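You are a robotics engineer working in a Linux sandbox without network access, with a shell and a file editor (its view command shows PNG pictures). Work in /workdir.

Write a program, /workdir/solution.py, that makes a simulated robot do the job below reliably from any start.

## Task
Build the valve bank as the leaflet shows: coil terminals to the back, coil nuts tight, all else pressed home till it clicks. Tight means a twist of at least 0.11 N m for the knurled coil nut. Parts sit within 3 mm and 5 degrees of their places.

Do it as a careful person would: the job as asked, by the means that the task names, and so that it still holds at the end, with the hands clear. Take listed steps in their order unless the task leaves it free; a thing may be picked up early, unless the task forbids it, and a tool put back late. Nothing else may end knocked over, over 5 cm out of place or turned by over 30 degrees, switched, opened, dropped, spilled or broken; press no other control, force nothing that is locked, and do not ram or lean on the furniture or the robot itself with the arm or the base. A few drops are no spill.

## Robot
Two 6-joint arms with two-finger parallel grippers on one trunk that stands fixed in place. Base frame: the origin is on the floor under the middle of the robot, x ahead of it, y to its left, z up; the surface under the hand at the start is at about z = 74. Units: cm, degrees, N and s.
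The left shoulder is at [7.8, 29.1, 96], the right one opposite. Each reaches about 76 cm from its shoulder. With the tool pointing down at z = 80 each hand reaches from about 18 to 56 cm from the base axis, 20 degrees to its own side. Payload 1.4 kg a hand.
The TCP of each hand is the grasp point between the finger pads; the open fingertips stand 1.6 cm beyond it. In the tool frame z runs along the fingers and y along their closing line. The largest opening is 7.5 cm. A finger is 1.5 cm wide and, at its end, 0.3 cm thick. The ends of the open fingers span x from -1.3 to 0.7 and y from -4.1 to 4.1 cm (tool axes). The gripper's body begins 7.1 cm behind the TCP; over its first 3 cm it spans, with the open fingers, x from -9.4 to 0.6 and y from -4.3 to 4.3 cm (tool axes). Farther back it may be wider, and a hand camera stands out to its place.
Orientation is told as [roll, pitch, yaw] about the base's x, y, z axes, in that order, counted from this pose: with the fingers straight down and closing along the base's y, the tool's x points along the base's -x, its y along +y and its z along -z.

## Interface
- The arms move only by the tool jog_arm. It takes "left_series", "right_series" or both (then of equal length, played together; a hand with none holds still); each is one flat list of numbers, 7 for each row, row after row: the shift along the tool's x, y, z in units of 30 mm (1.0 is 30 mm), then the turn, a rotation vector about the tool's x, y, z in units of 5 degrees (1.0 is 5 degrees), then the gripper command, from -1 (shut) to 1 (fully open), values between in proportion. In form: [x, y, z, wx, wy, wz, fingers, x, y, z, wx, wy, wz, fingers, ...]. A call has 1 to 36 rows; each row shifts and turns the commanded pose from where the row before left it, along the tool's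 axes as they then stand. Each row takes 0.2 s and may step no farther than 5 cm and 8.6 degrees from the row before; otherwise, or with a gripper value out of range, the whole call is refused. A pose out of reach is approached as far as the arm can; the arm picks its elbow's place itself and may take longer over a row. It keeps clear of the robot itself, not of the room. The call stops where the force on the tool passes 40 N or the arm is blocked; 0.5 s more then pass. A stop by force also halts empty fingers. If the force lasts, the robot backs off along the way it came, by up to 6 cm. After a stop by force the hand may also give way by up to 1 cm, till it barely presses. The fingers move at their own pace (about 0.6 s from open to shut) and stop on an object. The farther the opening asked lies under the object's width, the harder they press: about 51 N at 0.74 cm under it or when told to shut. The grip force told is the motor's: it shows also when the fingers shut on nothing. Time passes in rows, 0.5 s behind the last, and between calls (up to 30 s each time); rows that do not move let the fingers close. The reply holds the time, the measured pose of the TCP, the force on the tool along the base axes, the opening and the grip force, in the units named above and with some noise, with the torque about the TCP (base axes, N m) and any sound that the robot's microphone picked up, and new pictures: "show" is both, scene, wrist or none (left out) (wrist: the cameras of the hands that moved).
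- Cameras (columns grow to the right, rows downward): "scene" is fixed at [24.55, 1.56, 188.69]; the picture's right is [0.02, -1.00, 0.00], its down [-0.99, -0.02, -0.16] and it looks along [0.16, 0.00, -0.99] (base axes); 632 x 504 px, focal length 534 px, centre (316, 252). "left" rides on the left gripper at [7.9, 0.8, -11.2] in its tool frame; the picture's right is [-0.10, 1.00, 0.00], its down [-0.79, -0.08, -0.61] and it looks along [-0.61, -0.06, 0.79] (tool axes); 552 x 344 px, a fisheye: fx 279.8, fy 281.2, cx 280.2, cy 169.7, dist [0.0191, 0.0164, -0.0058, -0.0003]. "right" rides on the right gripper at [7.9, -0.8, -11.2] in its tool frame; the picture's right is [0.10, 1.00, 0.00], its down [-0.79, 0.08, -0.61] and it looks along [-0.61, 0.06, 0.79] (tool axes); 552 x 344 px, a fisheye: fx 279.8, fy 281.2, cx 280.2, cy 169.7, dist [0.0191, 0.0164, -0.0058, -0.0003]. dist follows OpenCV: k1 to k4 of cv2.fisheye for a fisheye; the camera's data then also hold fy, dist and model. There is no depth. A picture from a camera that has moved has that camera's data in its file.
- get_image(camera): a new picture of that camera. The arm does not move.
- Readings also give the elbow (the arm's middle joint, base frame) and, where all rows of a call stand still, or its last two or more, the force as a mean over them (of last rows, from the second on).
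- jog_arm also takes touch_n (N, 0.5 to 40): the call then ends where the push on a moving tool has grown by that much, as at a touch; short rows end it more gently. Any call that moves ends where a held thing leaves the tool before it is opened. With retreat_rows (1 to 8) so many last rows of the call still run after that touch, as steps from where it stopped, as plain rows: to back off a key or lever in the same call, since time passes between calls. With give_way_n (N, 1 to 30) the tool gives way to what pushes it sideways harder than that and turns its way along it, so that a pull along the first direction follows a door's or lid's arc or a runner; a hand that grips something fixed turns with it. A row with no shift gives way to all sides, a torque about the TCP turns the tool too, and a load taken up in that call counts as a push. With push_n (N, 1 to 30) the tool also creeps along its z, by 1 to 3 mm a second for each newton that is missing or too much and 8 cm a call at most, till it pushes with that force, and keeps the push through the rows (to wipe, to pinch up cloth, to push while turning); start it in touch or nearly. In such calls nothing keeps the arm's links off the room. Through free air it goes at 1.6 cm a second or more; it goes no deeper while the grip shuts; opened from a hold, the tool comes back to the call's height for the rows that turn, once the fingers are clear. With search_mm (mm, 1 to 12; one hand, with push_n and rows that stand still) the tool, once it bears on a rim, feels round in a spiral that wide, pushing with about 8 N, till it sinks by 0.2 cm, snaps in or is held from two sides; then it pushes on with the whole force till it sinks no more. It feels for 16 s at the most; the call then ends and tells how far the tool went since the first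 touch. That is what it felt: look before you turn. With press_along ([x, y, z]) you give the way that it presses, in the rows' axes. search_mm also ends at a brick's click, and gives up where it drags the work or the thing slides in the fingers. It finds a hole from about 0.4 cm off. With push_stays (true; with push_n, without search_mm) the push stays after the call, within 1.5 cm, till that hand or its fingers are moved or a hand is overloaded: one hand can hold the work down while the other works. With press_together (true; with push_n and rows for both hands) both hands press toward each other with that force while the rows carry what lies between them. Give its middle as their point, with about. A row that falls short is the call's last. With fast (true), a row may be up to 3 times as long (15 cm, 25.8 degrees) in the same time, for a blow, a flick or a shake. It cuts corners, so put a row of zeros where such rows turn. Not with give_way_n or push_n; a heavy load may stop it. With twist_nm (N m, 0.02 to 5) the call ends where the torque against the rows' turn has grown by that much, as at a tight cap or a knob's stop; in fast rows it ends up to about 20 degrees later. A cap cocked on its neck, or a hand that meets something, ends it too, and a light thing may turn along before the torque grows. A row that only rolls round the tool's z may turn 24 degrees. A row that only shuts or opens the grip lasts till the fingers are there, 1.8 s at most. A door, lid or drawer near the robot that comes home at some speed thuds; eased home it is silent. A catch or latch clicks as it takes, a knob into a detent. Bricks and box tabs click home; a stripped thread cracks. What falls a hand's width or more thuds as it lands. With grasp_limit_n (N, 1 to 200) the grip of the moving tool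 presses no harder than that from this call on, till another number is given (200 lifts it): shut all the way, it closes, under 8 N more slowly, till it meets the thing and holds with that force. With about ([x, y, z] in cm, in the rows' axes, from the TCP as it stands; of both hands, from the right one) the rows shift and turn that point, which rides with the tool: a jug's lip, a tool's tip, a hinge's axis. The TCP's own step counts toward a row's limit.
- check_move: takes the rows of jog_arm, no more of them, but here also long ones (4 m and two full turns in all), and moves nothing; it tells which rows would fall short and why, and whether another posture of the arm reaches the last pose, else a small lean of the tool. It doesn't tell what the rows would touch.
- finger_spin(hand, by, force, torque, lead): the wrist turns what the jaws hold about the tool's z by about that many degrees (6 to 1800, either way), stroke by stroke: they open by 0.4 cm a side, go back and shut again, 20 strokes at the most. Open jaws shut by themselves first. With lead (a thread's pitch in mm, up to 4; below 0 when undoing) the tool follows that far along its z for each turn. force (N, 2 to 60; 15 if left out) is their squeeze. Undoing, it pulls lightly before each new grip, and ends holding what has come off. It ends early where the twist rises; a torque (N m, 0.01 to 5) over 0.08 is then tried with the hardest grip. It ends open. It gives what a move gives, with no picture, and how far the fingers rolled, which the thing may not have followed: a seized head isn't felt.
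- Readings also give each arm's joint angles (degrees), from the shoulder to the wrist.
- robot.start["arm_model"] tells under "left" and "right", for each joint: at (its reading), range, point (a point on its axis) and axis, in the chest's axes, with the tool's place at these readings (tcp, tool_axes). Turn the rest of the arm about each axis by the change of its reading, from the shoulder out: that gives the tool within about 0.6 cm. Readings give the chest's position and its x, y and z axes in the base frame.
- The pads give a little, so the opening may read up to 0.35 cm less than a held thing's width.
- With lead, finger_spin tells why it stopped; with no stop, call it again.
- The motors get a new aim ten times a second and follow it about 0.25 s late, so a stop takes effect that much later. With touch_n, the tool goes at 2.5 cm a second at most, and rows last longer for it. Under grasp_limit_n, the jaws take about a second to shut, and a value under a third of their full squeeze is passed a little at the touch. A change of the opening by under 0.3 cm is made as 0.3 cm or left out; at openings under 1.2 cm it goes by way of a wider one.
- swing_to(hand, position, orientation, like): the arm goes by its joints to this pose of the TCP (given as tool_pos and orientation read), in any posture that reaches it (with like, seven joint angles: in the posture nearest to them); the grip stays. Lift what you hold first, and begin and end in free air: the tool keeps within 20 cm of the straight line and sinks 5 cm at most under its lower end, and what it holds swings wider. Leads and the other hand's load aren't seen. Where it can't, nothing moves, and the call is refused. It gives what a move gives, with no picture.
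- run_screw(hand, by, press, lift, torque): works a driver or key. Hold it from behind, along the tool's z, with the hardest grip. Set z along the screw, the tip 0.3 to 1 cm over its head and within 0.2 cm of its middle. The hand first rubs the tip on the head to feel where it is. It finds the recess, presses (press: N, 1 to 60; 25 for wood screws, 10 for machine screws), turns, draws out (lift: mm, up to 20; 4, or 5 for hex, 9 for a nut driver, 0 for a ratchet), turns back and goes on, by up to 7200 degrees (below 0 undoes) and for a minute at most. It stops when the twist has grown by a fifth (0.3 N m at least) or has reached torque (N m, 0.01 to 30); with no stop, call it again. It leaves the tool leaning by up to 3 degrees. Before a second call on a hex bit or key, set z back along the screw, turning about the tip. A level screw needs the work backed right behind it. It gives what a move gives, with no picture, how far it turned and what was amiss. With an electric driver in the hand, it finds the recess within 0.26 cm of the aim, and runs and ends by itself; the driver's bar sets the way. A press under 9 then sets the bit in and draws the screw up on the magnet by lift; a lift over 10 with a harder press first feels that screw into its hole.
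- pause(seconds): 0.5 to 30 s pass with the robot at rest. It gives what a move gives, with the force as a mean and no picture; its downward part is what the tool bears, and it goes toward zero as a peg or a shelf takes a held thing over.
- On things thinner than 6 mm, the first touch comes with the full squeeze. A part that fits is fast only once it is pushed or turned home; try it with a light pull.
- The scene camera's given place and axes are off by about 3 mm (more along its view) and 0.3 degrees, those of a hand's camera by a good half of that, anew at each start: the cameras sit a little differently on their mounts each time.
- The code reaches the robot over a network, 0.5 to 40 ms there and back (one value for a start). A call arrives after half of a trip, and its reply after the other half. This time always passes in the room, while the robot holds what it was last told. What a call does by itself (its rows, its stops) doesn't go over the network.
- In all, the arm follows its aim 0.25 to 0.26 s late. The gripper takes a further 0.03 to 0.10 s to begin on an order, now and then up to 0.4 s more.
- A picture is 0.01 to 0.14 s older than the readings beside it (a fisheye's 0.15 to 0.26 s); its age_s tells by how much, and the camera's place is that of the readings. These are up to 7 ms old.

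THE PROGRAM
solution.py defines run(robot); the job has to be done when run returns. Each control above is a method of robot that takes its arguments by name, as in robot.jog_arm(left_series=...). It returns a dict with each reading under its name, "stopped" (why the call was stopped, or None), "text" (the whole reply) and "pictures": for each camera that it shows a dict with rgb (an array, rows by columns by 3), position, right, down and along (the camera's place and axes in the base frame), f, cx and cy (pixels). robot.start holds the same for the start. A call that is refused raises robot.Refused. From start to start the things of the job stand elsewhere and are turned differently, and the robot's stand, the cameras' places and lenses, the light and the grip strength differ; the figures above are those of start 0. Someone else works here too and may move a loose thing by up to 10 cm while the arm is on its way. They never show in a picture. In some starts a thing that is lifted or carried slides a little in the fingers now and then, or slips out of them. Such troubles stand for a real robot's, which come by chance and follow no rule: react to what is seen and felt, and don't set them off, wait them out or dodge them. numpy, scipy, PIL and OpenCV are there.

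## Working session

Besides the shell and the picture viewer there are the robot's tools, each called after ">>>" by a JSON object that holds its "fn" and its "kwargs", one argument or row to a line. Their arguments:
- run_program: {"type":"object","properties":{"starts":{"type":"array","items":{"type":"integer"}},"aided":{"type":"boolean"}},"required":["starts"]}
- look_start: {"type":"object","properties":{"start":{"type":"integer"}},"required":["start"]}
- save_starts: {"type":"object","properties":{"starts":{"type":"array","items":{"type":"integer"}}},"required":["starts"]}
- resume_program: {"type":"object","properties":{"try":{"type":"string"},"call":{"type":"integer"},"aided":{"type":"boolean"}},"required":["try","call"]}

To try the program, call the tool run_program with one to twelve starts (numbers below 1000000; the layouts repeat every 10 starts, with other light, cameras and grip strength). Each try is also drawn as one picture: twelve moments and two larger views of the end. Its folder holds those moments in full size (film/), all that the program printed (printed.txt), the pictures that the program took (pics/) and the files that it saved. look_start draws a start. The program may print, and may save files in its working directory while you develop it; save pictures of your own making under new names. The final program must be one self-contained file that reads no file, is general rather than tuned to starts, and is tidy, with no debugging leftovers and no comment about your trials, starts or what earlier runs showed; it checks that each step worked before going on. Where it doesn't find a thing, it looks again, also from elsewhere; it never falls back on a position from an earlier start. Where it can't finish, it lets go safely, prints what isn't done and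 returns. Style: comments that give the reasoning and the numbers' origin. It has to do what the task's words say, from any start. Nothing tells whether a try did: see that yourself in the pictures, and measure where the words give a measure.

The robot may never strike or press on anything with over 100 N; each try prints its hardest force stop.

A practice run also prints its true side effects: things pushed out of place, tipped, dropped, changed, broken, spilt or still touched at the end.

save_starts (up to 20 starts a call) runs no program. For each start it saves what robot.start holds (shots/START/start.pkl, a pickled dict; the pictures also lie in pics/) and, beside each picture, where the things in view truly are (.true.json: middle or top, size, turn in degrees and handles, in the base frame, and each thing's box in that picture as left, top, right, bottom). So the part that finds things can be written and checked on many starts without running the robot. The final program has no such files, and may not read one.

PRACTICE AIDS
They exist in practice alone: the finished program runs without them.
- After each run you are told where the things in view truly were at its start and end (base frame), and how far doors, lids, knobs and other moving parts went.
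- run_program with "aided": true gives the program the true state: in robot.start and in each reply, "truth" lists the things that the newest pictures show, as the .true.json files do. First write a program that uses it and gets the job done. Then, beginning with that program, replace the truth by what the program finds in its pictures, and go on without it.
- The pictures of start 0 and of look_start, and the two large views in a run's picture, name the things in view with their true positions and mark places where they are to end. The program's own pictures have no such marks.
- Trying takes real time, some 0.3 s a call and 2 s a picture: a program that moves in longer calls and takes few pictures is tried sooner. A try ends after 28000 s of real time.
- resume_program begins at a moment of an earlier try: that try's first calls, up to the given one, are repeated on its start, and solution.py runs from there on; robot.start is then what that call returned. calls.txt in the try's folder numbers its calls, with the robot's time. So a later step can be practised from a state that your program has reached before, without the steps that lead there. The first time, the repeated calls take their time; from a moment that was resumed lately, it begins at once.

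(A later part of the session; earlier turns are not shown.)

>>> {"fn": "run_program", "kwargs": {
  "starts": [3000,3001,3002,3003,3004,3005,3006,3007,3008,3009]
}}

```text
start 3000: the program ran to its end; ended at 3271 s after 2084 calls; force stops 0; side effects: none; picture: runs/041_start3000/film.png
truly, at the start (base frame, cm): plug-on coil middle [54.5, 43.7, 75.3], turned -101.0 degrees; plug-on coil middle [45.0, 22.2, 75.3], turned -78.0 degrees; plug-on coil middle [60.7, 27.3, 75.3], turned -62.0 degrees; plug-on coil middle [64.7, 11.2, 75.3], turned -83.0 degrees; blue bank valve middle [48.6, 28.3, 77.0], turned -121.0 degrees; green bank valve middle [33.7, 29.9, 75.1], turned -97.0 degrees; yellow bank valve middle [63.0, 2.0, 75.1], turned 174.0 degrees; orange bank valve middle [72.4, 33.0, 75.1], turned 80.0 degrees; knurled coil nut middle [37.4, -34.8, 74.6], turned -1.0 degrees; knurled coil nut middle [27.3, -31.9, 74.6], turned -37.0 degrees; knurled coil nut middle [59.4, -18.8, 74.6], turned 147.0 degrees; knurled coil nut middle [42.9, -46.8, 74.6], turned -130.0 degrees; blanking plate middle [43.7, 40.4, 74.9], turned 51.0 degrees; port stopper middle [39.0, -30.4, 74.6], turned -105.0 degrees; port stopper middle [62.7, -32.1, 74.6], turned 152.0 degrees; push-in gauge middle [33.8, -27.3, 76.1], turned 105.0 degrees
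truly, at the end (base frame, cm): plug-on coil middle [51.6, -6.9, 81.7], turned -91.0 degrees; plug-on coil middle [51.6, 7.7, 81.7], turned -90.0 degrees; plug-on coil middle [51.6, -2.0, 81.7], turned -90.0 degrees; plug-on coil middle [51.6, 2.7, 81.7], turned -90.0 degrees; blue bank valve middle [48.5, 7.7, 80.6], turned -90.0 degrees; green bank valve middle [48.5, 2.7, 80.7], turned -90.0 degrees; yellow bank valve middle [48.5, -2.0, 80.6], turned -90.0 degrees; orange bank valve middle [48.5, -6.8, 80.6], turned -90.0 degrees; knurled coil nut middle [50.9, 2.7, 83.6], turned 178.0 degrees; knurled coil nut middle [50.9, -2.0, 83.6], turned -26.0 degrees; knurled coil nut middle [50.9, 7.7, 83.6], turned -161.0 degrees; knurled coil nut middle [50.9, -6.8, 83.6], turned 82.0 degrees; blanking plate middle [48.5, -11.6, 78.5], turned -90.0 degrees; port stopper middle [45.8, -2.0, 80.8], turned -125.0 degrees; port stopper middle [45.8, -6.8, 80.8], turned 125.0 degrees; push-in gauge middle [50.5, 13.0, 78.3], turned 132.0 degrees
blue valve: the part is not where it was
The valve bank is built.

start 3001: the program ran to its end; ended at 4002 s after 2289 calls; force stops 0; side effects: none; picture: runs/041_start3001/film.png
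truly, at the start (base frame, cm): plug-on coil middle [51.1, 37.2, 75.3], turned -59.0 degrees; plug-on coil middle [49.6, 23.0, 75.3], turned -101.0 degrees; plug-on coil middle [51.2, 27.8, 75.3], turned -88.0 degrees; plug-on coil middle [57.3, 27.7, 75.3], turned -87.0 degrees; blue bank valve middle [38.6, 20.8, 77.0], turned -72.0 degrees; green bank valve middle [43.5, 48.5, 75.1], turned -34.0 degrees; yellow bank valve middle [66.5, 14.7, 75.1], turned -155.0 degrees; orange bank valve middle [57.2, 50.7, 75.1], turned 97.0 degrees; knurled coil nut middle [37.1, -31.8, 74.6], turned -110.0 degrees; knurled coil nut middle [42.1, -5.5, 74.6], turned 158.0 degrees; knurled coil nut middle [29.0, -10.7, 74.6], turned 91.0 degrees; knurled coil nut middle [67.6, -9.3, 74.6], turned 73.0 degrees; blanking plate middle [67.2, -2.7, 74.9], turned -137.0 degrees; port stopper middle [37.6, -46.0, 74.6], turned -17.0 degrees; port stopper middle [50.9, -27.1, 74.6], turned 141.0 degrees; push-in gauge middle [42.8, -16.8, 76.1], turned -178.0 degrees
truly, at the end (base frame, cm): plug-on coil middle [56.6, -6.9, 81.7], turned -93.0 degrees; plug-on coil middle [56.6, 7.7, 81.7], turned -90.0 degrees; plug-on coil middle [56.6, -2.1, 81.7], turned -90.0 degrees; plug-on coil middle [56.5, 2.8, 81.7], turned -89.0 degrees; blue bank valve middle [53.5, 7.7, 80.7], turned -90.0 degrees; green bank valve middle [53.5, 2.8, 80.6], turned -90.0 degrees; yellow bank valve middle [53.5, -2.0, 80.6], turned -91.0 degrees; orange bank valve middle [53.5, -6.8, 80.6], turned -91.0 degrees; knurled coil nut middle [55.9, -6.8, 83.6], turned -71.0 degrees; knurled coil nut middle [55.9, 2.8, 83.6], turned -61.0 degrees; knurled coil nut middle [55.9, -2.0, 83.6], turned 80.0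 degrees; knurled coil nut middle [55.9, 7.8, 83.6], turned -131.0 degrees; blanking plate middle [53.5, -11.6, 78.5], turned -90.0 degrees; port stopper middle [50.8, -6.7, 80.8], turned 165.0 degrees; port stopper middle [50.8, -2.0, 80.8], turned -149.0 degrees; push-in gauge middle [55.5, 13.0, 78.3], turned -164.0 degrees
blue valve: a finger has landed on something
The valve bank is built.

start 3002: the program ran to its end; ended at 3374 s after 2058 calls; force stops 0; side effects: none; picture: runs/041_start3002/film.png
truly, at the start (base frame, cm): plug-on coil middle [61.8, 33.8, 75.3], turned -115.0 degrees; plug-on coil middle [49.8, 21.0, 75.3], turned -103.0 degrees; plug-on coil middle [55.8, 22.7, 75.3], turned -123.0 degrees; plug-on coil middle [62.6, 12.0, 75.3], turned -96.0 degrees; blue bank valve middle [42.7, 27.9, 77.0], turned -103.0 degrees; green bank valve middle [43.3, 36.5, 75.1], turned -28.0 degrees; yellow bank valve middle [32.4, 14.9, 75.1], turned -135.0 degrees; orange bank valve middle [68.2, 25.3, 75.1], turned -15.0 degrees; knurled coil nut middle [30.7, -38.7, 74.6], turned -94.0 degrees; knurled coil nut middle [57.0, -12.5, 74.6], turned 35.0 degrees; knurled coil nut middle [48.6, -52.8, 74.6], turned -153.0 degrees; knurled coil nut middle [36.7, -27.1, 74.6], turned -111.0 degrees; blanking plate middle [52.5, 46.4, 74.9], turned 150.0 degrees; port stopper middle [62.4, -41.4, 74.6], turned 57.0 degrees; port stopper middle [58.9, -26.3, 74.6], turned -145.0 degrees; push-in gauge middle [56.5, -27.5, 75.5], turned 102.0 degrees
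truly, at the end (base frame, cm): plug-on coil middle [51.6, -11.8, 81.7], turned -87.0 degrees; plug-on coil middle [51.5, -2.3, 81.8], turned -90.0 degrees; plug-on coil middle [51.6, -7.1, 81.7], turned -90.0 degrees; plug-on coil middle [51.6, 2.6, 81.7], turned -90.0 degrees; blue bank valve middle [48.5, 2.6, 80.6], turned -90.0 degrees; green bank valve middle [48.5, -2.2, 80.7], turned -90.0 degrees; yellow bank valve middle [48.5, -7.0, 80.6], turned -90.0 degrees; orange bank valve middle [48.5, -11.8, 80.6], turned -90.0 degrees; knurled coil nut middle [50.9, -7.0, 83.6], turned 123.0 degrees; knurled coil nut middle [50.9, 2.7, 83.6], turned 13.0 degrees; knurled coil nut middle [50.9, -11.8, 83.6], turned 18.0 degrees; knurled coil nut middle [50.8, -2.3, 83.7], turned -59.0 degrees; blanking plate middle [48.5, -16.6, 78.5], turned -90.0 degrees; port stopper middle [45.8, -11.8, 80.8], turned 104.0 degrees; port stopper middle [45.8, -7.0, 80.8], turned 157.0 degrees; push-in gauge middle [50.5, 8.0, 78.3], turned 33.0 degrees
blue valve: the part has swung in the fingers
stopper in the orange valve: the fingers missed the part
stopper in the orange valve: the part or its seat is not in sight
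The valve bank is built.

start 3003: the program ran to its end; ended at 3456 s after 2095 calls; force stops 0; side effects: none; picture: runs/041_start3003/film.png
truly, at the start (base frame, cm): plug-on coil middle [43.8, 31.4, 75.3], turned -115.0 degrees; plug-on coil middle [48.0, 38.1, 75.3], turned -102.0 degrees; plug-on coil middle [62.0, 27.4, 75.3], turned -85.0 degrees; plug-on coil middle [58.2, 9.8, 75.3], turned -110.0 degrees; blue bank valve middle [46.3, 25.1, 77.0], turned -60.0 degrees; green bank valve middle [61.3, 51.4, 75.1], turned -179.0 degrees; yellow bank valve middle [33.3, -9.5, 75.1], turned 46.0 degrees; orange bank valve middle [30.5, 33.4, 75.1], turned -114.0 degrees; knurled coil nut middle [63.2, -10.5, 74.6], turned 164.0 degrees; knurled coil nut middle [36.0, -22.0, 74.6], turned 32.0 degrees; knurled coil nut middle [69.1, -34.2, 74.6], turned -28.0 degrees; knurled coil nut middle [46.8, -36.1, 74.6], turned 163.0 degrees; blanking plate middle [55.0, 36.1, 74.9], turned 151.0 degrees; port stopper middle [65.2, -19.1, 74.6], turned -42.0 degrees; port stopper middle [35.8, -36.3, 74.6], turned 145.0 degrees; push-in gauge middle [50.4, -49.3, 76.1], turned 176.0 degrees
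truly, at the end (base frame, cm): plug-on coil middle [51.6, -2.1, 81.7], turned -92.0 degrees; plug-on coil middle [51.6, -6.8, 81.7], turned -91.0 degrees; plug-on coil middle [51.5, 2.8, 81.7], turned -89.0 degrees; plug-on coil middle [51.6, 7.7, 81.7], turned -90.0 degrees; blue bank valve middle [48.5, 7.7, 80.6], turned -90.0 degrees; green bank valve middle [48.5, 2.8, 80.6], turned -90.0 degrees; yellow bank valve middle [48.5, -2.0, 80.6], turned -90.0 degrees; orange bank valve middle [48.5, -6.8, 80.6], turned -90.0 degrees; knurled coil nut middle [50.9, 7.7, 83.6], turned -144.0 degrees; knurled coil nut middle [50.9, 2.8, 83.6], turned 79.0 degrees; knurled coil nut middle [50.9, -6.8, 83.6], turned 105.0 degrees; knurled coil nut middle [50.9, -2.0, 83.6], turned -72.0 degrees; blanking plate middle [48.5, -11.6, 78.5], turned -90.0 degrees; port stopper middle [45.8, -2.0, 80.8], turned -106.0 degrees; port stopper middle [45.8, -6.8, 80.8], turned -76.0 degrees; push-in gauge middle [50.5, 13.0, 78.3], turned -127.0 degrees
blue valve: the part is not where it was
yellow valve: the arm was stopped on its way
yellow valve: the arm was stopped on its way
The valve bank is built.

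start 3004: the program ran to its end; ended at 3328 s after 2141 calls; force stops 0; side effects: none; picture: runs/041_start3004/film.png
truly, at the start (base frame, cm): plug-on coil middle [45.2, 43.1, 75.3], turned 35.0 degrees; plug-on coil middle [66.7, 24.1, 75.3], turned -80.0 degrees; plug-on coil middle [54.3, 24.9, 75.3], turned -68.0 degrees; plug-on coil middle [51.1, 18.0, 75.3], turned -108.0 degrees; blue bank valve middle [45.4, 24.6, 77.0], turned -105.0 degrees; green bank valve middle [33.8, 33.7, 75.1], turned 0.0 degrees; yellow bank valve middle [32.7, 11.6, 75.1], turned -121.0 degrees; orange bank valve middle [66.5, 39.1, 75.1], turned 45.0 degrees; knurled coil nut middle [69.8, -45.7, 74.6], turned -45.0 degrees; knurled coil nut middle [40.4, -34.6, 74.6], turned -14.0 degrees; knurled coil nut middle [62.8, -34.0, 74.6], turned -153.0 degrees; knurled coil nut middle [39.2, -16.8, 74.6], turned 49.0 degrees; blanking plate middle [62.1, 12.9, 74.9], turned -71.0 degrees; port stopper middle [67.7, -34.6, 74.6], turned 73.0 degrees; port stopper middle [60.8, -52.8, 74.6], turned 131.0 degrees; push-in gauge middle [45.8, -56.0, 76.1], turned -168.0 degrees
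truly, at the end (base frame, cm): plug-on coil middle [51.6, -11.9, 81.7], turned -91.0 degrees; plug-on coil middle [51.6, -7.1, 81.7], turned -91.0 degrees; plug-on coil middle [51.6, -2.2, 81.7], turned -90.0 degrees; plug-on coil middle [51.6, 2.5, 81.7], turned -91.0 degrees; blue bank valve middle [48.5, 2.6, 80.7], turned -90.0 degrees; green bank valve middle [48.5, -2.2, 80.6], turned -90.0 degrees; yellow bank valve middle [48.5, -7.0, 80.6], turned -90.0 degrees; orange bank valve middle [48.5, -11.8, 80.6], turned -90.0 degrees; knurled coil nut middle [50.9, -11.8, 83.6], turned 121.0 degrees; knurled coil nut middle [50.9, -7.0, 83.6], turned 176.0 degrees; knurled coil nut middle [50.9, -2.2, 83.6], turned -20.0 degrees; knurled coil nut middle [50.9, 2.5, 83.6], turned 177.0 degrees; blanking plate middle [48.5, -16.6, 78.5], turned -90.0 degrees; port stopper middle [45.8, -7.0, 80.8], turned 156.0 degrees; port stopper middle [45.8, -11.8, 80.8], turned -70.0 degrees; push-in gauge middle [50.5, 8.0, 78.3], turned 156.0 degrees
orange valve: the part slipped out of the fingers
The valve bank is built.

start 3005: the program ran to its end; ended at 3043 s after 1889 calls; force stops 1, the hardest at 40 N; side effects: none; picture: runs/041_start3005/film.png
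truly, at the start (base frame, cm): plug-on coil middle [59.7, 35.2, 75.3], turned -8.0 degrees; plug-on coil middle [60.3, 22.8, 75.3], turned -76.0 degrees; plug-on coil middle [44.0, 27.7, 75.3], turned -81.0 degrees; plug-on coil middle [51.0, 22.1, 75.3], turned -53.0 degrees; blue bank valve middle [36.8, 23.5, 77.0], turned -90.0 degrees; green bank valve middle [57.7, 45.1, 75.1], turned 46.0 degrees; yellow bank valve middle [36.3, -1.6, 75.1], turned -20.0 degrees; orange bank valve middle [33.7, 35.1, 75.1], turned -2.0 degrees; knurled coil nut middle [63.2, -40.7, 74.6], turned -123.0 degrees; knurled coil nut middle [63.3, -35.7, 74.6], turned 58.0 degrees; knurled coil nut middle [57.0, -28.5, 74.6], turned -67.0 degrees; knurled coil nut middle [34.4, -30.7, 74.6], turned 175.0 degrees; blanking plate middle [33.0, 12.1, 74.9], turned 57.0 degrees; port stopper middle [57.2, -16.7, 74.6], turned -93.0 degrees; port stopper middle [37.3, -20.3, 74.6], turned -71.0 degrees; push-in gauge middle [59.4, 0.4, 76.1], turned -179.0 degrees
truly, at the end (base frame, cm): plug-on coil middle [51.6, -11.8, 81.7], turned -91.0 degrees; plug-on coil middle [51.6, -2.3, 81.7], turned -91.0 degrees; plug-on coil middle [51.5, -7.0, 81.8], turned -88.0 degrees; plug-on coil middle [51.6, 2.5, 81.8], turned -93.0 degrees; blue bank valve middle [48.5, 2.5, 80.7], turned -90.0 degrees; green bank valve middle [48.5, -2.2, 80.6], turned -90.0 degrees; yellow bank valve middle [48.5, -7.0, 80.7], turned -90.0 degrees; orange bank valve middle [48.5, -11.8, 80.6], turned -90.0 degrees; knurled coil nut middle [50.9, -11.8, 83.6], turned -67.0 degrees; knurled coil nut middle [50.8, -7.0, 83.7], turned 117.0 degrees; knurled coil nut middle [50.8, 2.5, 83.7], turned -38.0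 degrees; knurled coil nut middle [50.9, -2.2, 83.6], turned 23.0 degrees; blanking plate middle [48.5, -16.6, 78.5], turned -90.0 degrees; port stopper middle [45.8, -7.0, 80.8], turned 137.0 degrees; port stopper middle [45.8, -11.8, 80.8], turned -164.0 degrees; push-in gauge middle [50.5, 8.0, 78.3], turned 123.0 degrees
The valve bank is built.

start 3006: the program ran to its end; ended at 3097 s after 1976 calls; force stops 0; side effects: none; picture: runs/041_start3006/film.png
truly, at the start (base frame, cm): plug-on coil middle [66.1, 22.6, 75.3], turned -87.0 degrees; plug-on coil middle [56.2, 22.9, 75.3], turned -110.0 degrees; plug-on coil middle [48.6, 7.2, 75.3], turned -111.0 degrees; plug-on coil middle [65.2, 6.1, 75.3], turned -61.0 degrees; blue bank valve middle [37.5, 2.0, 77.0], turned -106.0 degrees; green bank valve middle [40.9, 28.0, 75.1], turned 80.0 degrees; yellow bank valve middle [63.0, -3.9, 75.1], turned -66.0 degrees; orange bank valve middle [42.5, 16.3, 77.0], turned -117.0 degrees; knurled coil nut middle [37.8, -14.8, 74.6], turned -75.0 degrees; knurled coil nut middle [34.0, -48.8, 74.6], turned 84.0 degrees; knurled coil nut middle [37.4, -24.3, 74.6], turned -151.0 degrees; knurled coil nut middle [37.6, -29.6, 74.6], turned -17.0 degrees; blanking plate middle [60.0, 29.8, 74.9], turned 124.0 degrees; port stopper middle [63.2, -54.8, 74.6], turned 101.0 degrees; port stopper middle [39.6, -40.9, 74.6], turned -64.0 degrees; push-in gauge middle [34.0, -41.9, 76.1], turned -158.0 degrees
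truly, at the end (base frame, cm): plug-on coil middle [51.6, -21.8, 81.7], turned -90.0 degrees; plug-on coil middle [51.6, -17.0, 81.7], turned -91.0 degrees; plug-on coil middle [51.6, -7.4, 81.7], turned -90.0 degrees; plug-on coil middle [51.6, -12.2, 81.7], turned -92.0 degrees; blue bank valve middle [48.5, -7.4, 80.6], turned -90.0 degrees; green bank valve middle [48.5, -12.2, 80.6], turned -91.0 degrees; yellow bank valve middle [48.5, -17.0, 80.6], turned -90.0 degrees; orange bank valve middle [48.5, -21.8, 80.6], turned -90.0 degrees; knurled coil nut middle [50.9, -7.4, 83.6], turned -56.0 degrees; knurled coil nut middle [50.9, -21.8, 83.6], turned -40.0 degrees; knurled coil nut middle [50.9, -12.2, 83.6], turned -110.0 degrees; knurled coil nut middle [50.9, -17.0, 83.6], turned 15.0 degrees; blanking plate middle [48.5, -26.6, 78.5], turned -90.0 degrees; port stopper middle [45.8, -21.8, 80.8], turned -106.0 degrees; port stopper middle [45.8, -17.0, 80.8], turned 139.0 degrees; push-in gauge middle [50.5, -2.0, 78.3], turned 166.0 degrees
blue valve: the arm was stopped on its way
The valve bank is built.

start 3007: the program ran to its end; ended at 3245 s after 2002 calls; force stops 0; side effects: none; picture: runs/041_start3007/film.png
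truly, at the start (base frame, cm): plug-on coil middle [66.7, 18.8, 75.3], turned -96.0 degrees; plug-on coil middle [64.9, 12.3, 75.3], turned -94.0 degrees; plug-on coil middle [52.3, 15.1, 75.3], turned -108.0 degrees; plug-on coil middle [60.4, -5.4, 75.3], turned -53.0 degrees; blue bank valve middle [38.1, 9.2, 77.0], turned -67.0 degrees; green bank valve middle [45.8, 32.3, 75.1], turned 88.0 degrees; yellow bank valve middle [73.0, 10.4, 75.1], turned 22.0 degrees; orange bank valve middle [75.8, 24.8, 75.1], turned 165.0 degrees; knurled coil nut middle [44.9, -38.5, 74.6], turned 45.0 degrees; knurled coil nut middle [57.5, -36.1, 74.6], turned -45.0 degrees; knurled coil nut middle [33.0, -54.9, 74.6], turned 104.0 degrees; knurled coil nut middle [38.9, -38.7, 74.6], turned -142.0 degrees; blanking plate middle [61.5, -18.4, 74.9], turned -63.0 degrees; port stopper middle [64.2, -41.4, 74.6], turned -115.0 degrees; port stopper middle [69.4, -57.6, 74.6], turned -12.0 degrees; push-in gauge middle [41.6, -31.8, 76.1], turned -174.0 degrees
truly, at the end (base frame, cm): plug-on coil middle [51.6, -21.8, 81.7], turned -90.0 degrees; plug-on coil middle [51.5, -17.0, 81.8], turned -91.0 degrees; plug-on coil middle [51.6, -12.1, 81.7], turned -91.0 degrees; plug-on coil middle [51.6, -7.4, 81.7], turned -90.0 degrees; blue bank valve middle [48.5, -7.4, 80.6], turned -90.0 degrees; green bank valve middle [48.5, -12.2, 80.6], turned -90.0 degrees; yellow bank valve middle [48.5, -17.0, 80.7], turned -90.0 degrees; orange bank valve middle [48.5, -21.8, 80.6], turned -90.0 degrees; knurled coil nut middle [50.9, -12.2, 83.6], turned -102.0 degrees; knurled coil nut middle [50.9, -7.4, 83.6], turned 60.0 degrees; knurled coil nut middle [50.9, -21.8, 83.6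], turned -130.0 degrees; knurled coil nut middle [50.8, -17.0, 83.6], turned -26.0 degrees; blanking plate middle [48.5, -26.6, 78.5], turned -90.0 degrees; port stopper middle [45.8, -17.0, 80.8], turned 146.0 degrees; port stopper middle [45.8, -21.8, 80.8], turned 134.0 degrees; push-in gauge middle [50.5, -2.0, 78.3], turned 8.0 degrees
yellow valve: the fingers missed the part
gauge: the part slipped out of the fingers
gauge: the part is not where it was
The valve bank is built.

start 3008: the program ran to its end; ended at 3301 s after 2000 calls; force stops 0; side effects: none; picture: runs/041_start3008/film.png
truly, at the start (base frame, cm): plug-on coil middle [44.2, 21.0, 75.3], turned 136.0 degrees; plug-on coil middle [49.8, 13.5, 75.3], turned 78.0 degrees; plug-on coil middle [61.6, 12.0, 75.3], turned -91.0 degrees; plug-on coil middle [57.8, 7.3, 75.3], turned -83.0 degrees; blue bank valve middle [64.1, 21.0, 75.1], turned -26.0 degrees; green bank valve middle [45.8, 34.8, 75.1], turned 166.0 degrees; yellow bank valve middle [30.7, -6.7, 75.1], turned -76.0 degrees; orange bank valve middle [29.0, 29.4, 75.1], turned -15.0 degrees; knurled coil nut middle [39.0, -17.9, 74.6], turned 80.0 degrees; knurled coil nut middle [39.6, -64.1, 74.6], turned 138.0 degrees; knurled coil nut middle [40.0, -28.2, 74.6], turned -110.0 degrees; knurled coil nut middle [70.7, -55.9, 74.6], turned -69.0 degrees; blanking plate middle [68.9, 7.2, 74.9], turned 176.0 degrees; port stopper middle [55.1, -63.4, 74.6], turned -9.0 degrees; port stopper middle [63.6, -55.7, 74.6], turned -21.0 degrees; push-in gauge middle [58.3, -33.3, 76.1], turned 57.0 degrees
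truly, at the end (base frame, cm): plug-on coil middle [51.6, -21.8, 81.7], turned -90.0 degrees; plug-on coil middle [51.6, -12.3, 81.7], turned -90.0 degrees; plug-on coil middle [51.6, -17.0, 81.7], turned -90.0 degrees; plug-on coil middle [51.5, -7.5, 81.7], turned -91.0 degrees; blue bank valve middle [48.5, -7.4, 80.6], turned -90.0 degrees; green bank valve middle [48.5, -12.2, 80.6], turned -91.0 degrees; yellow bank valve middle [48.5, -17.0, 80.6], turned -90.0 degrees; orange bank valve middle [48.5, -21.8, 80.6], turned -90.0 degrees; knurled coil nut middle [50.9, -7.4, 83.6], turned -141.0 degrees; knurled coil nut middle [50.9, -21.8, 83.6], turned -135.0 degrees; knurled coil nut middle [50.9, -12.3, 83.6], turned 56.0 degrees; knurled coil nut middle [50.9, -17.0, 83.6], turned 107.0 degrees; blanking plate middle [48.5, -26.6, 78.5], turned -90.0 degrees; port stopper middle [45.8, -21.8, 80.8], turned -94.0 degrees; port stopper middle [45.8, -17.0, 80.8], turned 139.0 degrees; push-in gauge middle [50.5, -2.0, 78.3], turned 64.0 degrees
The valve bank is built.

start 3009: the program ran to its end; ended at 3333 s after 2056 calls; force stops 0; side effects: none; picture: runs/041_start3009/film.png
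truly, at the start (base frame, cm): plug-on coil middle [40.9, 25.9, 75.3], turned 143.0 degrees; plug-on coil middle [43.4, 14.5, 75.3], turned -87.0 degrees; plug-on coil middle [56.1, 10.0, 75.3], turned -106.0 degrees; plug-on coil middle [59.0, 1.3, 75.3], turned 114.0 degrees; blue bank valve middle [47.5, 9.2, 77.0], turned -91.0 degrees; green bank valve middle [49.0, 25.7, 75.1], turned -93.0 degrees; yellow bank valve middle [62.1, -18.6, 75.1], turned 51.0 degrees; orange bank valve middle [31.9, 27.9, 75.1], turned 35.0 degrees; knurled coil nut middle [34.3, -32.6, 74.6], turned -53.0 degrees; knurled coil nut middle [61.1, -27.7, 74.6], turned 146.0 degrees; knurled coil nut middle [41.9, -49.9, 74.6], turned -129.0 degrees; knurled coil nut middle [47.6, -69.4, 74.6], turned 30.0 degrees; blanking plate middle [71.7, 26.4, 74.9], turned -10.0 degrees; port stopper middle [63.0, -35.5, 74.6], turned -116.0 degrees; port stopper middle [41.1, -28.3, 74.6], turned 53.0 degrees; push-in gauge middle [36.5, -58.0, 76.1], turned -126.0 degrees
truly, at the end (base frame, cm): plug-on coil middle [51.6, -21.9, 81.8], turned -90.0 degrees; plug-on coil middle [51.6, -12.2, 81.7], turned -90.0 degrees; plug-on coil middle [51.6, -17.1, 81.8], turned -90.0 degrees; plug-on coil middle [51.6, -7.4, 81.7], turned -90.0 degrees; blue bank valve middle [48.5, -7.4, 80.6], turned -90.0 degrees; green bank valve middle [48.5, -12.2, 80.6], turned -90.0 degrees; yellow bank valve middle [48.5, -17.0, 80.7], turned -90.0 degrees; orange bank valve middle [48.5, -21.8, 80.7], turned -90.0 degrees; knurled coil nut middle [50.9, -12.2, 83.6], turned 43.0 degrees; knurled coil nut middle [50.9, -7.4, 83.6], turned -157.0 degrees; knurled coil nut middle [50.8, -17.0, 83.7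], turned 19.0 degrees; knurled coil nut middle [50.8, -21.8, 83.7], turned 127.0 degrees; blanking plate middle [48.5, -26.6, 78.5], turned -90.0 degrees; port stopper middle [45.8, -21.8, 80.8], turned -96.0 degrees; port stopper middle [45.8, -17.0, 80.8], turned 130.0 degrees; push-in gauge middle [50.5, -2.0, 78.3], turned -95.0 degrees
green valve: the part is not where it was
coil on the green valve: the part slipped out of the fingers
The valve bank is built.
```

```bash
cd /workdir; ls runs/041_start3000 runs/041_start3000/film; ls runs/041_start3000/pics | tail -5; tail -5 runs/041_start3000/calls.txt | cut -c1-300; grep -c . runs/041_start3000/calls.txt; grep -i "twist_nm\|torque\|heard" runs/041_start3000/calls.txt | head -20 | cut -c1-300
```

```text
runs/041_start3000:
calls.txt
film
film.png
pics
printed.txt
solution.py

runs/041_start3000/film:
00_0s.png
01_59s.png
02_175s.png
03_273s.png
04_533s.png
05_818s.png
06_1118s.png
07_1374s.png
08_1876s.png
09_2308s.png
10_2990s.png
11_3271s.png
955_right.png
973_right.json
973_right.png
987_right.json
987_right.png
2080 3260.0 s jog_arm
2081 3260.7 s swing_to
2082 3261.4 s jog_arm
2083 3263.4 s jog_arm
2084 3270.5 s jog_arm
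2084
```

View /workdir/runs/041_start3002/film.png

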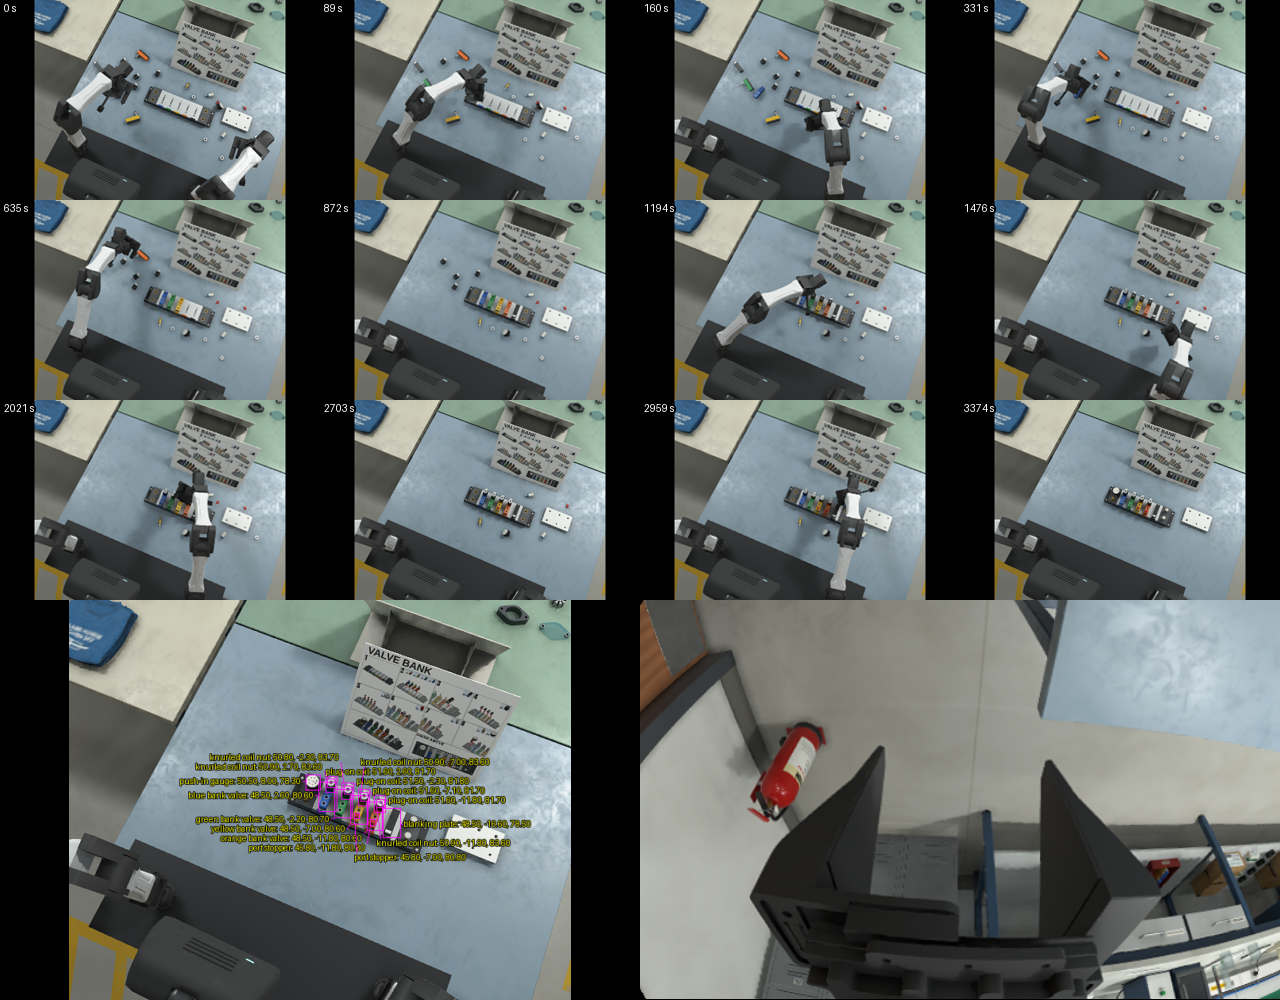

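```bash
cd /workdir; python3 - <<'E'
import cv2,glob,os,numpy as np
for part,runs in (('a',range(3000,3005)),('b',range(3005,3010))):
    rows=[]
    for n in runs:
        fs=sorted(glob.glob(f'runs/041_start{n}/pics/*.png'),key=lambda f:int(os.path.basename(f).split('_')[0]))
        ims=[]
        for f in (fs[-4],fs[-1]):
            im=cv2.imread(f)[20:250]; cv2.putText(im,f'{n} {os.path.basename(f)}',(5,15),0,0.5,(0,255,255),1); ims.append(im)
        rows.append(np.hstack(ims))
    cv2.imwrite(f'v/end_{part}.png',np.vstack(rows))
E
```

```text
(no output)
```

View /workdir/v/end_a.png

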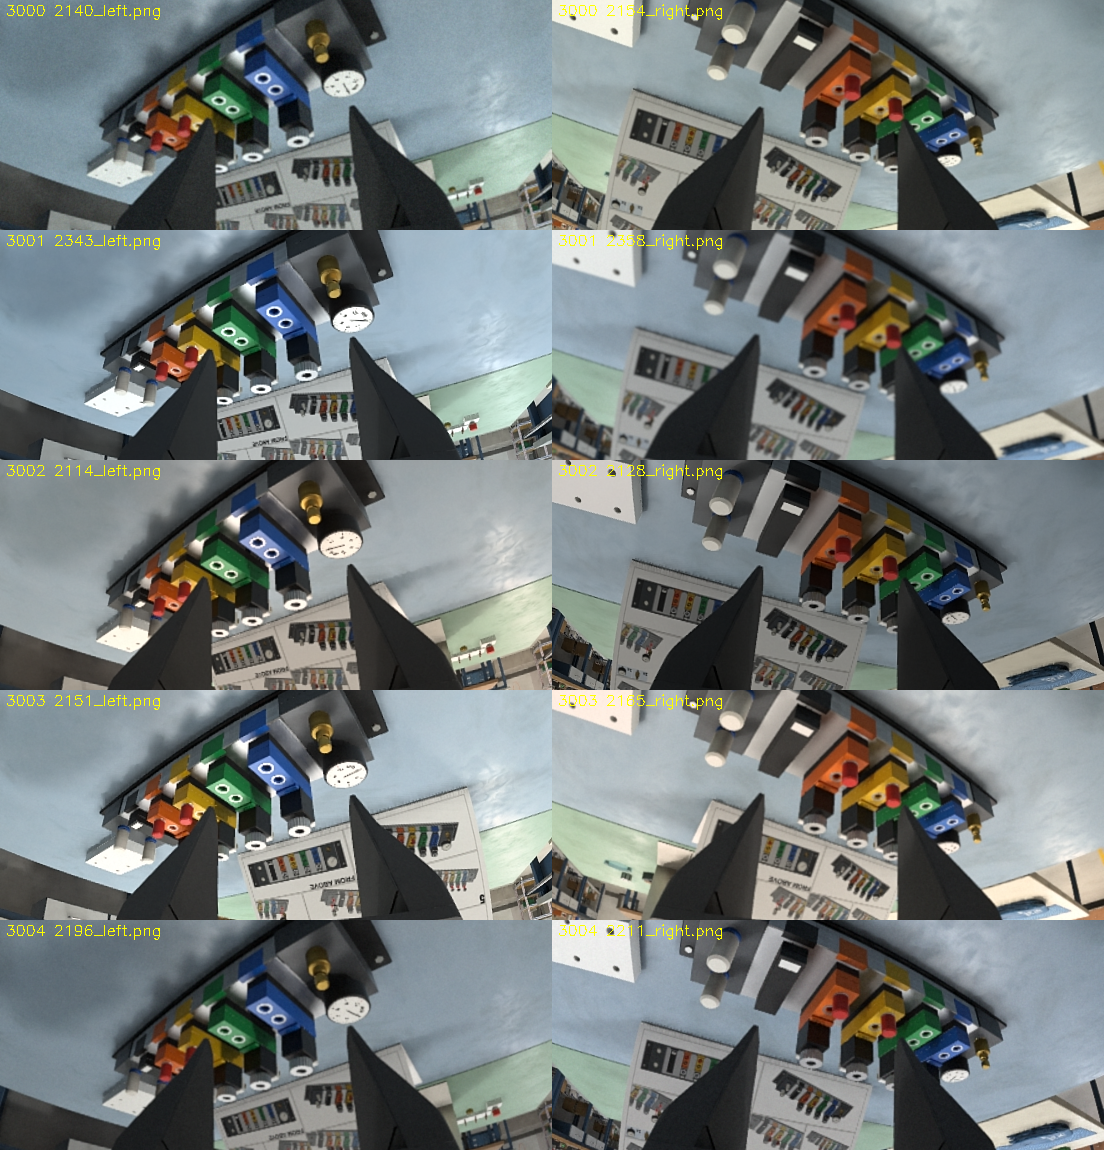

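View /workdir/v/end_b.png

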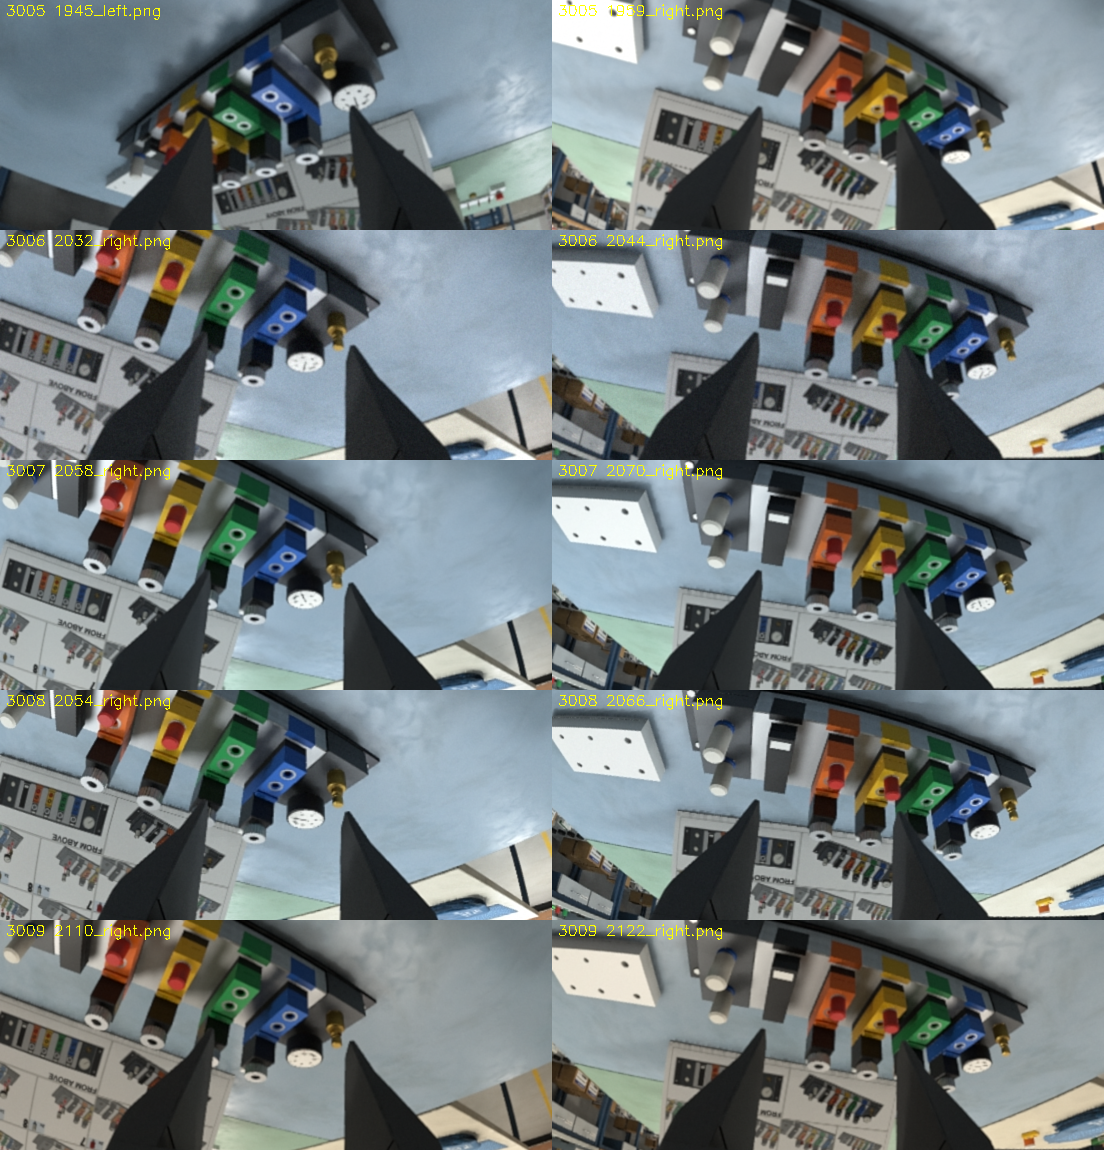

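```bash
cd /workdir; cmp solution.py runs/041_start3006/solution.py && echo same; for n in 3006 3003; do echo == $n; grep -n get_image runs/041_start$n/calls.txt | head; done; n=$(grep -n get_image runs/041_start3006/calls.txt | sed -n 2p | cut -d: -f1); sed -n "$((n-32)),$((n+1))p" runs/041_start3006/calls.txt | tr '\n' ';'; echo; ls runs/041_start3006/pics | sort -n | grep png | head -30 | tr '\n' ' '; echo; grep -h "stroke" runs/040_start100/log.txt | tail -5 | cut -c1-260; grep -h "!!" runs/039_start200*/log.txt | cut -c1-170 | sed 's/[0-9.-]\+/N/g' | sort | uniq -c | sort -rn | head -20
```

```text
same
== 3006
7:7 10.9 s get_image
123:123 256.3 s get_image
== 3003
7:7 14.3 s get_image
125:125 317.3 s get_image
329:329 661.9 s get_image
343:343 711.2 s get_image
91 197.1 s jog_arm;92 198.2 s jog_arm;93 198.9 s jog_arm;94 200.1 s jog_arm;95 200.8 s jog_arm;96 201.5 s jog_arm;97 202.7 s jog_arm;98 203.4 s jog_arm;99 204.7 s jog_arm;100 205.5 s swing_to;101 206.2 s jog_arm;102 209.3 s jog_arm;103 215.3 s jog_arm;104 216.0 s swing_to;105 217.6 s jog_arm;106 219.2 s jog_arm;107 219.9 s swing_to;108 222.4 s jog_arm;109 224.5 s jog_arm;110 225.2 s swing_to;111 226.7 s jog_arm;112 234.4 s jog_arm;113 236.9 s jog_arm;114 237.7 s swing_to;115 238.4 s jog_arm;116 241.3 s jog_arm;117 242.9 s jog_arm;118 243.6 s jog_arm;119 244.9 s jog_arm;120 247.0 s jog_arm;121 254.8 s jog_arm;122 256.3 s jog_arm;123 256.3 s get_image;124 273.1 s jog_arm;
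000_left.png 000_right.png 000_scene.png 008_scene.png 014_right.png 019_right.png 024_right.png 033_left.png 038_left.png 043_left.png 054_right.png 059_right.png 073_right.png 078_right.png 091_left.png 095_left.png 122_left.png 138_left.png 147_scene.png 153_right.png 157_right.png 168_right.png 173_right.png 192_right.png 204_right.png 216_right.png 223_left.png 228_left.png 235_left.png 239_left.png 
    stroke 0.05 [0.02 0.17 0.15] turned 162.53 z 0.07 1.98 0  [([50.8, 7.6, 83.7], -100.0, 1)]
    stroke 0 [-0.09 -0.02  0.24] turned 162.79 z 0.0 2.0 0  [([50.8, 7.6, 83.7], -105.0, 1)]
    stroke 0 [0.06 0.11 0.24] turned 22.43 z 0.22 1.95 1  [([50.8, 7.6, 83.7], -118.0, 1)]
    stroke 0 [-0.01  0.06 -0.12] turned 45.38 z -0.15 1.94 1  [([50.9, 7.6, 83.6], -118.0, 0)]
    stroke 0 [-0.02  0.14  0.1 ] turned 2.93 z 0.12 1.94 2  [([50.9, 7.7, 83.6], -121.0, 1)]
    103    !! ['heard: snap']
     68    !! ['stopped in row N (right hand): the torque grew by the amount asked; the commanded pose is now the measured one']
     14    !! ['the right tool went since the first touch: [N, N, N]']
     14    !! ['stopped in row N (left hand): the torque grew by the amount asked; the commanded pose is now the measured one']
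     13    !! ['stopped in row N (right hand): the arm was blocked; the commanded pose is now the measured one']
      5    !! ['stopped in row N (right hand): the arm was blocked (hand on something outside); the commanded pose is now the measured one']
      3    !! ['the left tool went since the first touch: [N, N, N]']
      3    !! ['stopped in row N (right hand): the force on the tool passed its limit at N N (the readings are from after the stop); the commanded pose is now the measured one']
      3    !! ['stopped in row N (left hand): the arm was blocked; the commanded pose is now the measured one']
      3    !! ['stopped in row N (left hand): the arm was blocked (hand on something outside); the commanded pose is now the measured one']
      3    !! ["right hand out of reach, approached as far as the arm can: row N (row N: the arm would meet the robot's body; short by N cm and N degrees)"]
      2    !! ['the right tool went since the first touch: [N, N, N]', 'stopped in row N (right hand): it sank and bears again, or is held from two sides; the commanded
      2    !! ['the right tool went since the first touch: [N, N, N]', 'stopped in row N (right hand): it sank and bears again, or is held from two sides; the command
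      2    !! ['the left tool went since the first touch: [N, N, N]', 'stopped in row N (left hand): it sank and bears again, or is held from two sides; the commanded p
      2    !! ['heard: snap', 'stopped in row N (right hand): the force on the tool passed its limit at N N (the readings are from after the stop); the commanded pose is now the
      2    !! ['heard: snap', 'stopped in row N (right hand): the arm was blocked; the commanded pose is now the measured one']
      1    !! ['the right tool went since the first touch: [N, N, N]', 'heard: snap', 'stopped in row N (right hand): it sank and bears again, or is held from two side
      1    !! ['stopped in row N (right hand): the held thing left the tool; the commanded pose is now the measured one']
      1    !! ['stopped in row N (left hand): the held thing left the tool; the commanded pose is now the measured one']
      1    !! ['heard: snap', 'stopped in row N (left hand): the arm was blocked; the commanded pose is now the measured one']
```

```bash
cd /workdir; cmp solution.py dev/final_v13.py && cat > solution.py <<'E'
def run(robot):
    print(robot.start["text"])
E
sed -n 300,345p runs/041_start3003/calls.txt | tr '\n' ';'
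```

```text
300 609.8 s jog_arm;301 610.5 s jog_arm;302 611.4 s jog_arm;303 612.1 s swing_to;304 612.8 s jog_arm;305 614.7 s jog_arm;306 615.6 s jog_arm;307 616.5 s jog_arm;308 617.4 s jog_arm;309 618.3 s jog_arm;310 619.2 s jog_arm;311 620.4 s jog_arm;312 621.1 s jog_arm;313 622.4 s jog_arm;314 623.7 s jog_arm;315 624.4 s swing_to;316 625.1 s jog_arm;317 637.4 s jog_arm;318 642.1 s jog_arm;319 642.9 s swing_to;320 644.3 s jog_arm;321 645.6 s jog_arm;322 646.3 s swing_to;323 648.7 s jog_arm;324 650.4 s jog_arm;325 651.2 s swing_to;326 652.4 s jog_arm;327 660.2 s jog_arm;328 661.9 s jog_arm;329 661.9 s get_image;330 681.6 s jog_arm;331 689.3 s jog_arm;332 691.2 s jog_arm;333 692.0 s swing_to;334 693.6 s jog_arm;335 694.9 s jog_arm;336 695.6 s swing_to;337 698.0 s jog_arm;338 699.8 s jog_arm;339 700.5 s swing_to;340 701.7 s jog_arm;341 709.5 s jog_arm;342 711.2 s jog_arm;343 711.2 s get_image;344 731.3 s jog_arm;345 739.0 s jog_arm;
```

>>> {"fn": "resume_program", "kwargs": {
  "try": "041_start3006",
  "call": 103
}}

```text
start 3006: the program ran to its end; ended at 215 s after 0 calls; force stops 0; side effects: bank coil is still touched; picture: runs/042_start3006/film.png
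truly, at the start (base frame, cm): plug-on coil middle [66.1, 22.6, 75.3], turned -87.0 degrees; plug-on coil middle [56.2, 22.9, 75.3], turned -110.0 degrees; plug-on coil middle [48.6, 7.2, 75.3], turned -111.0 degrees; plug-on coil middle [65.2, 6.1, 75.3], turned -61.0 degrees; blue bank valve middle [37.5, 2.0, 77.0], turned -106.0 degrees; green bank valve middle [40.9, 28.0, 75.1], turned 80.0 degrees; yellow bank valve middle [63.0, -3.9, 75.1], turned -66.0 degrees; orange bank valve middle [42.5, 16.3, 77.0], turned -117.0 degrees; knurled coil nut middle [37.8, -14.8, 74.6], turned -75.0 degrees; knurled coil nut middle [34.0, -48.8, 74.6], turned 84.0 degrees; knurled coil nut middle [37.4, -24.3, 74.6], turned -151.0 degrees; knurled coil nut middle [37.6, -29.6, 74.6], turned -17.0 degrees; blanking plate middle [60.0, 29.8, 74.9], turned 124.0 degrees; port stopper middle [63.2, -54.8, 74.6], turned 101.0 degrees; port stopper middle [39.6, -40.9, 74.6], turned -64.0 degrees; push-in gauge middle [34.0, -41.9, 76.1], turned -158.0 degrees
truly, at the end (base frame, cm): plug-on coil middle [66.1, 22.6, 75.3], turned -87.0 degrees; plug-on coil middle [56.2, 22.9, 75.3], turned -110.0 degrees; plug-on coil middle [48.6, 7.2, 75.3], turned -111.0 degrees; plug-on coil middle [31.9, 12.3, 82.7], turned -64.0 degrees; blue bank valve middle [37.5, 2.0, 77.0], turned -106.0 degrees; green bank valve middle [40.9, 28.0, 75.1], turned 80.0 degrees; yellow bank valve middle [28.7, -58.7, 75.1], turned -127.0 degrees; orange bank valve middle [42.5, 16.3, 77.0], turned -117.0 degrees; knurled coil nut middle [37.8, -14.8, 74.6], turned -75.0 degrees; knurled coil nut middle [34.0, -48.8, 74.6], turned 84.0 degrees; knurled coil nut middle [37.4, -24.3, 74.6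], turned -151.0 degrees; knurled coil nut middle [37.6, -29.6, 74.6], turned -17.0 degrees; blanking plate middle [60.0, 29.8, 74.9], turned 124.0 degrees; port stopper middle [63.2, -54.8, 74.6], turned 101.0 degrees; port stopper middle [39.6, -40.9, 74.6], turned -64.0 degrees; push-in gauge middle [34.0, -41.9, 76.1], turned -158.0 degrees
time: 215.3
left_tool_pos: [31.03, 12.94, 82.8]
left_orientation: [-11.1, -37.5, 34.9]
left_ft_force: [0.6, 0.4, 2.0]
left_ft_torque: [0.08, 0.11, -0.06]
left_grip_width: 2.15
left_finger_force: 60.5
left_joint angles: [45.3, 4.8, 0.0, 141.1, 13.6, 123.8, 70.1]
left_elbow: [8.98, 27.01, 122.3]
left hand out of reach, approached as far as the arm can: row 27 (row 27: the arm would meet the robot's body; short by 1.2 cm and 0.0 degrees)
right_tool_pos: [3.92, -52.64, 100.36]
right_orientation: [0.0, -6.4, -95.4]
right_ft_force: [-0.1, 0.3, -1.9]
right_ft_torque: [-0.05, -0.05, 0.03]
right_grip_width: 4.29
right_finger_force: 0.1
right_joint angles: [-95.3, -5.8, 0.0, 103.9, 75.5, 90.0, 0.1]
right_elbow: [6.11, -29.39, 122.29]
left joints allow a turn about the tool's z of: [0.0, -40.0]
chest position: [-0.0, -0.0, 96.01]
chest axes: [[1.0, 0.0, 0.0], [0.0, 1.0, 0.0], [0.0, 0.0, 1.0]]
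```

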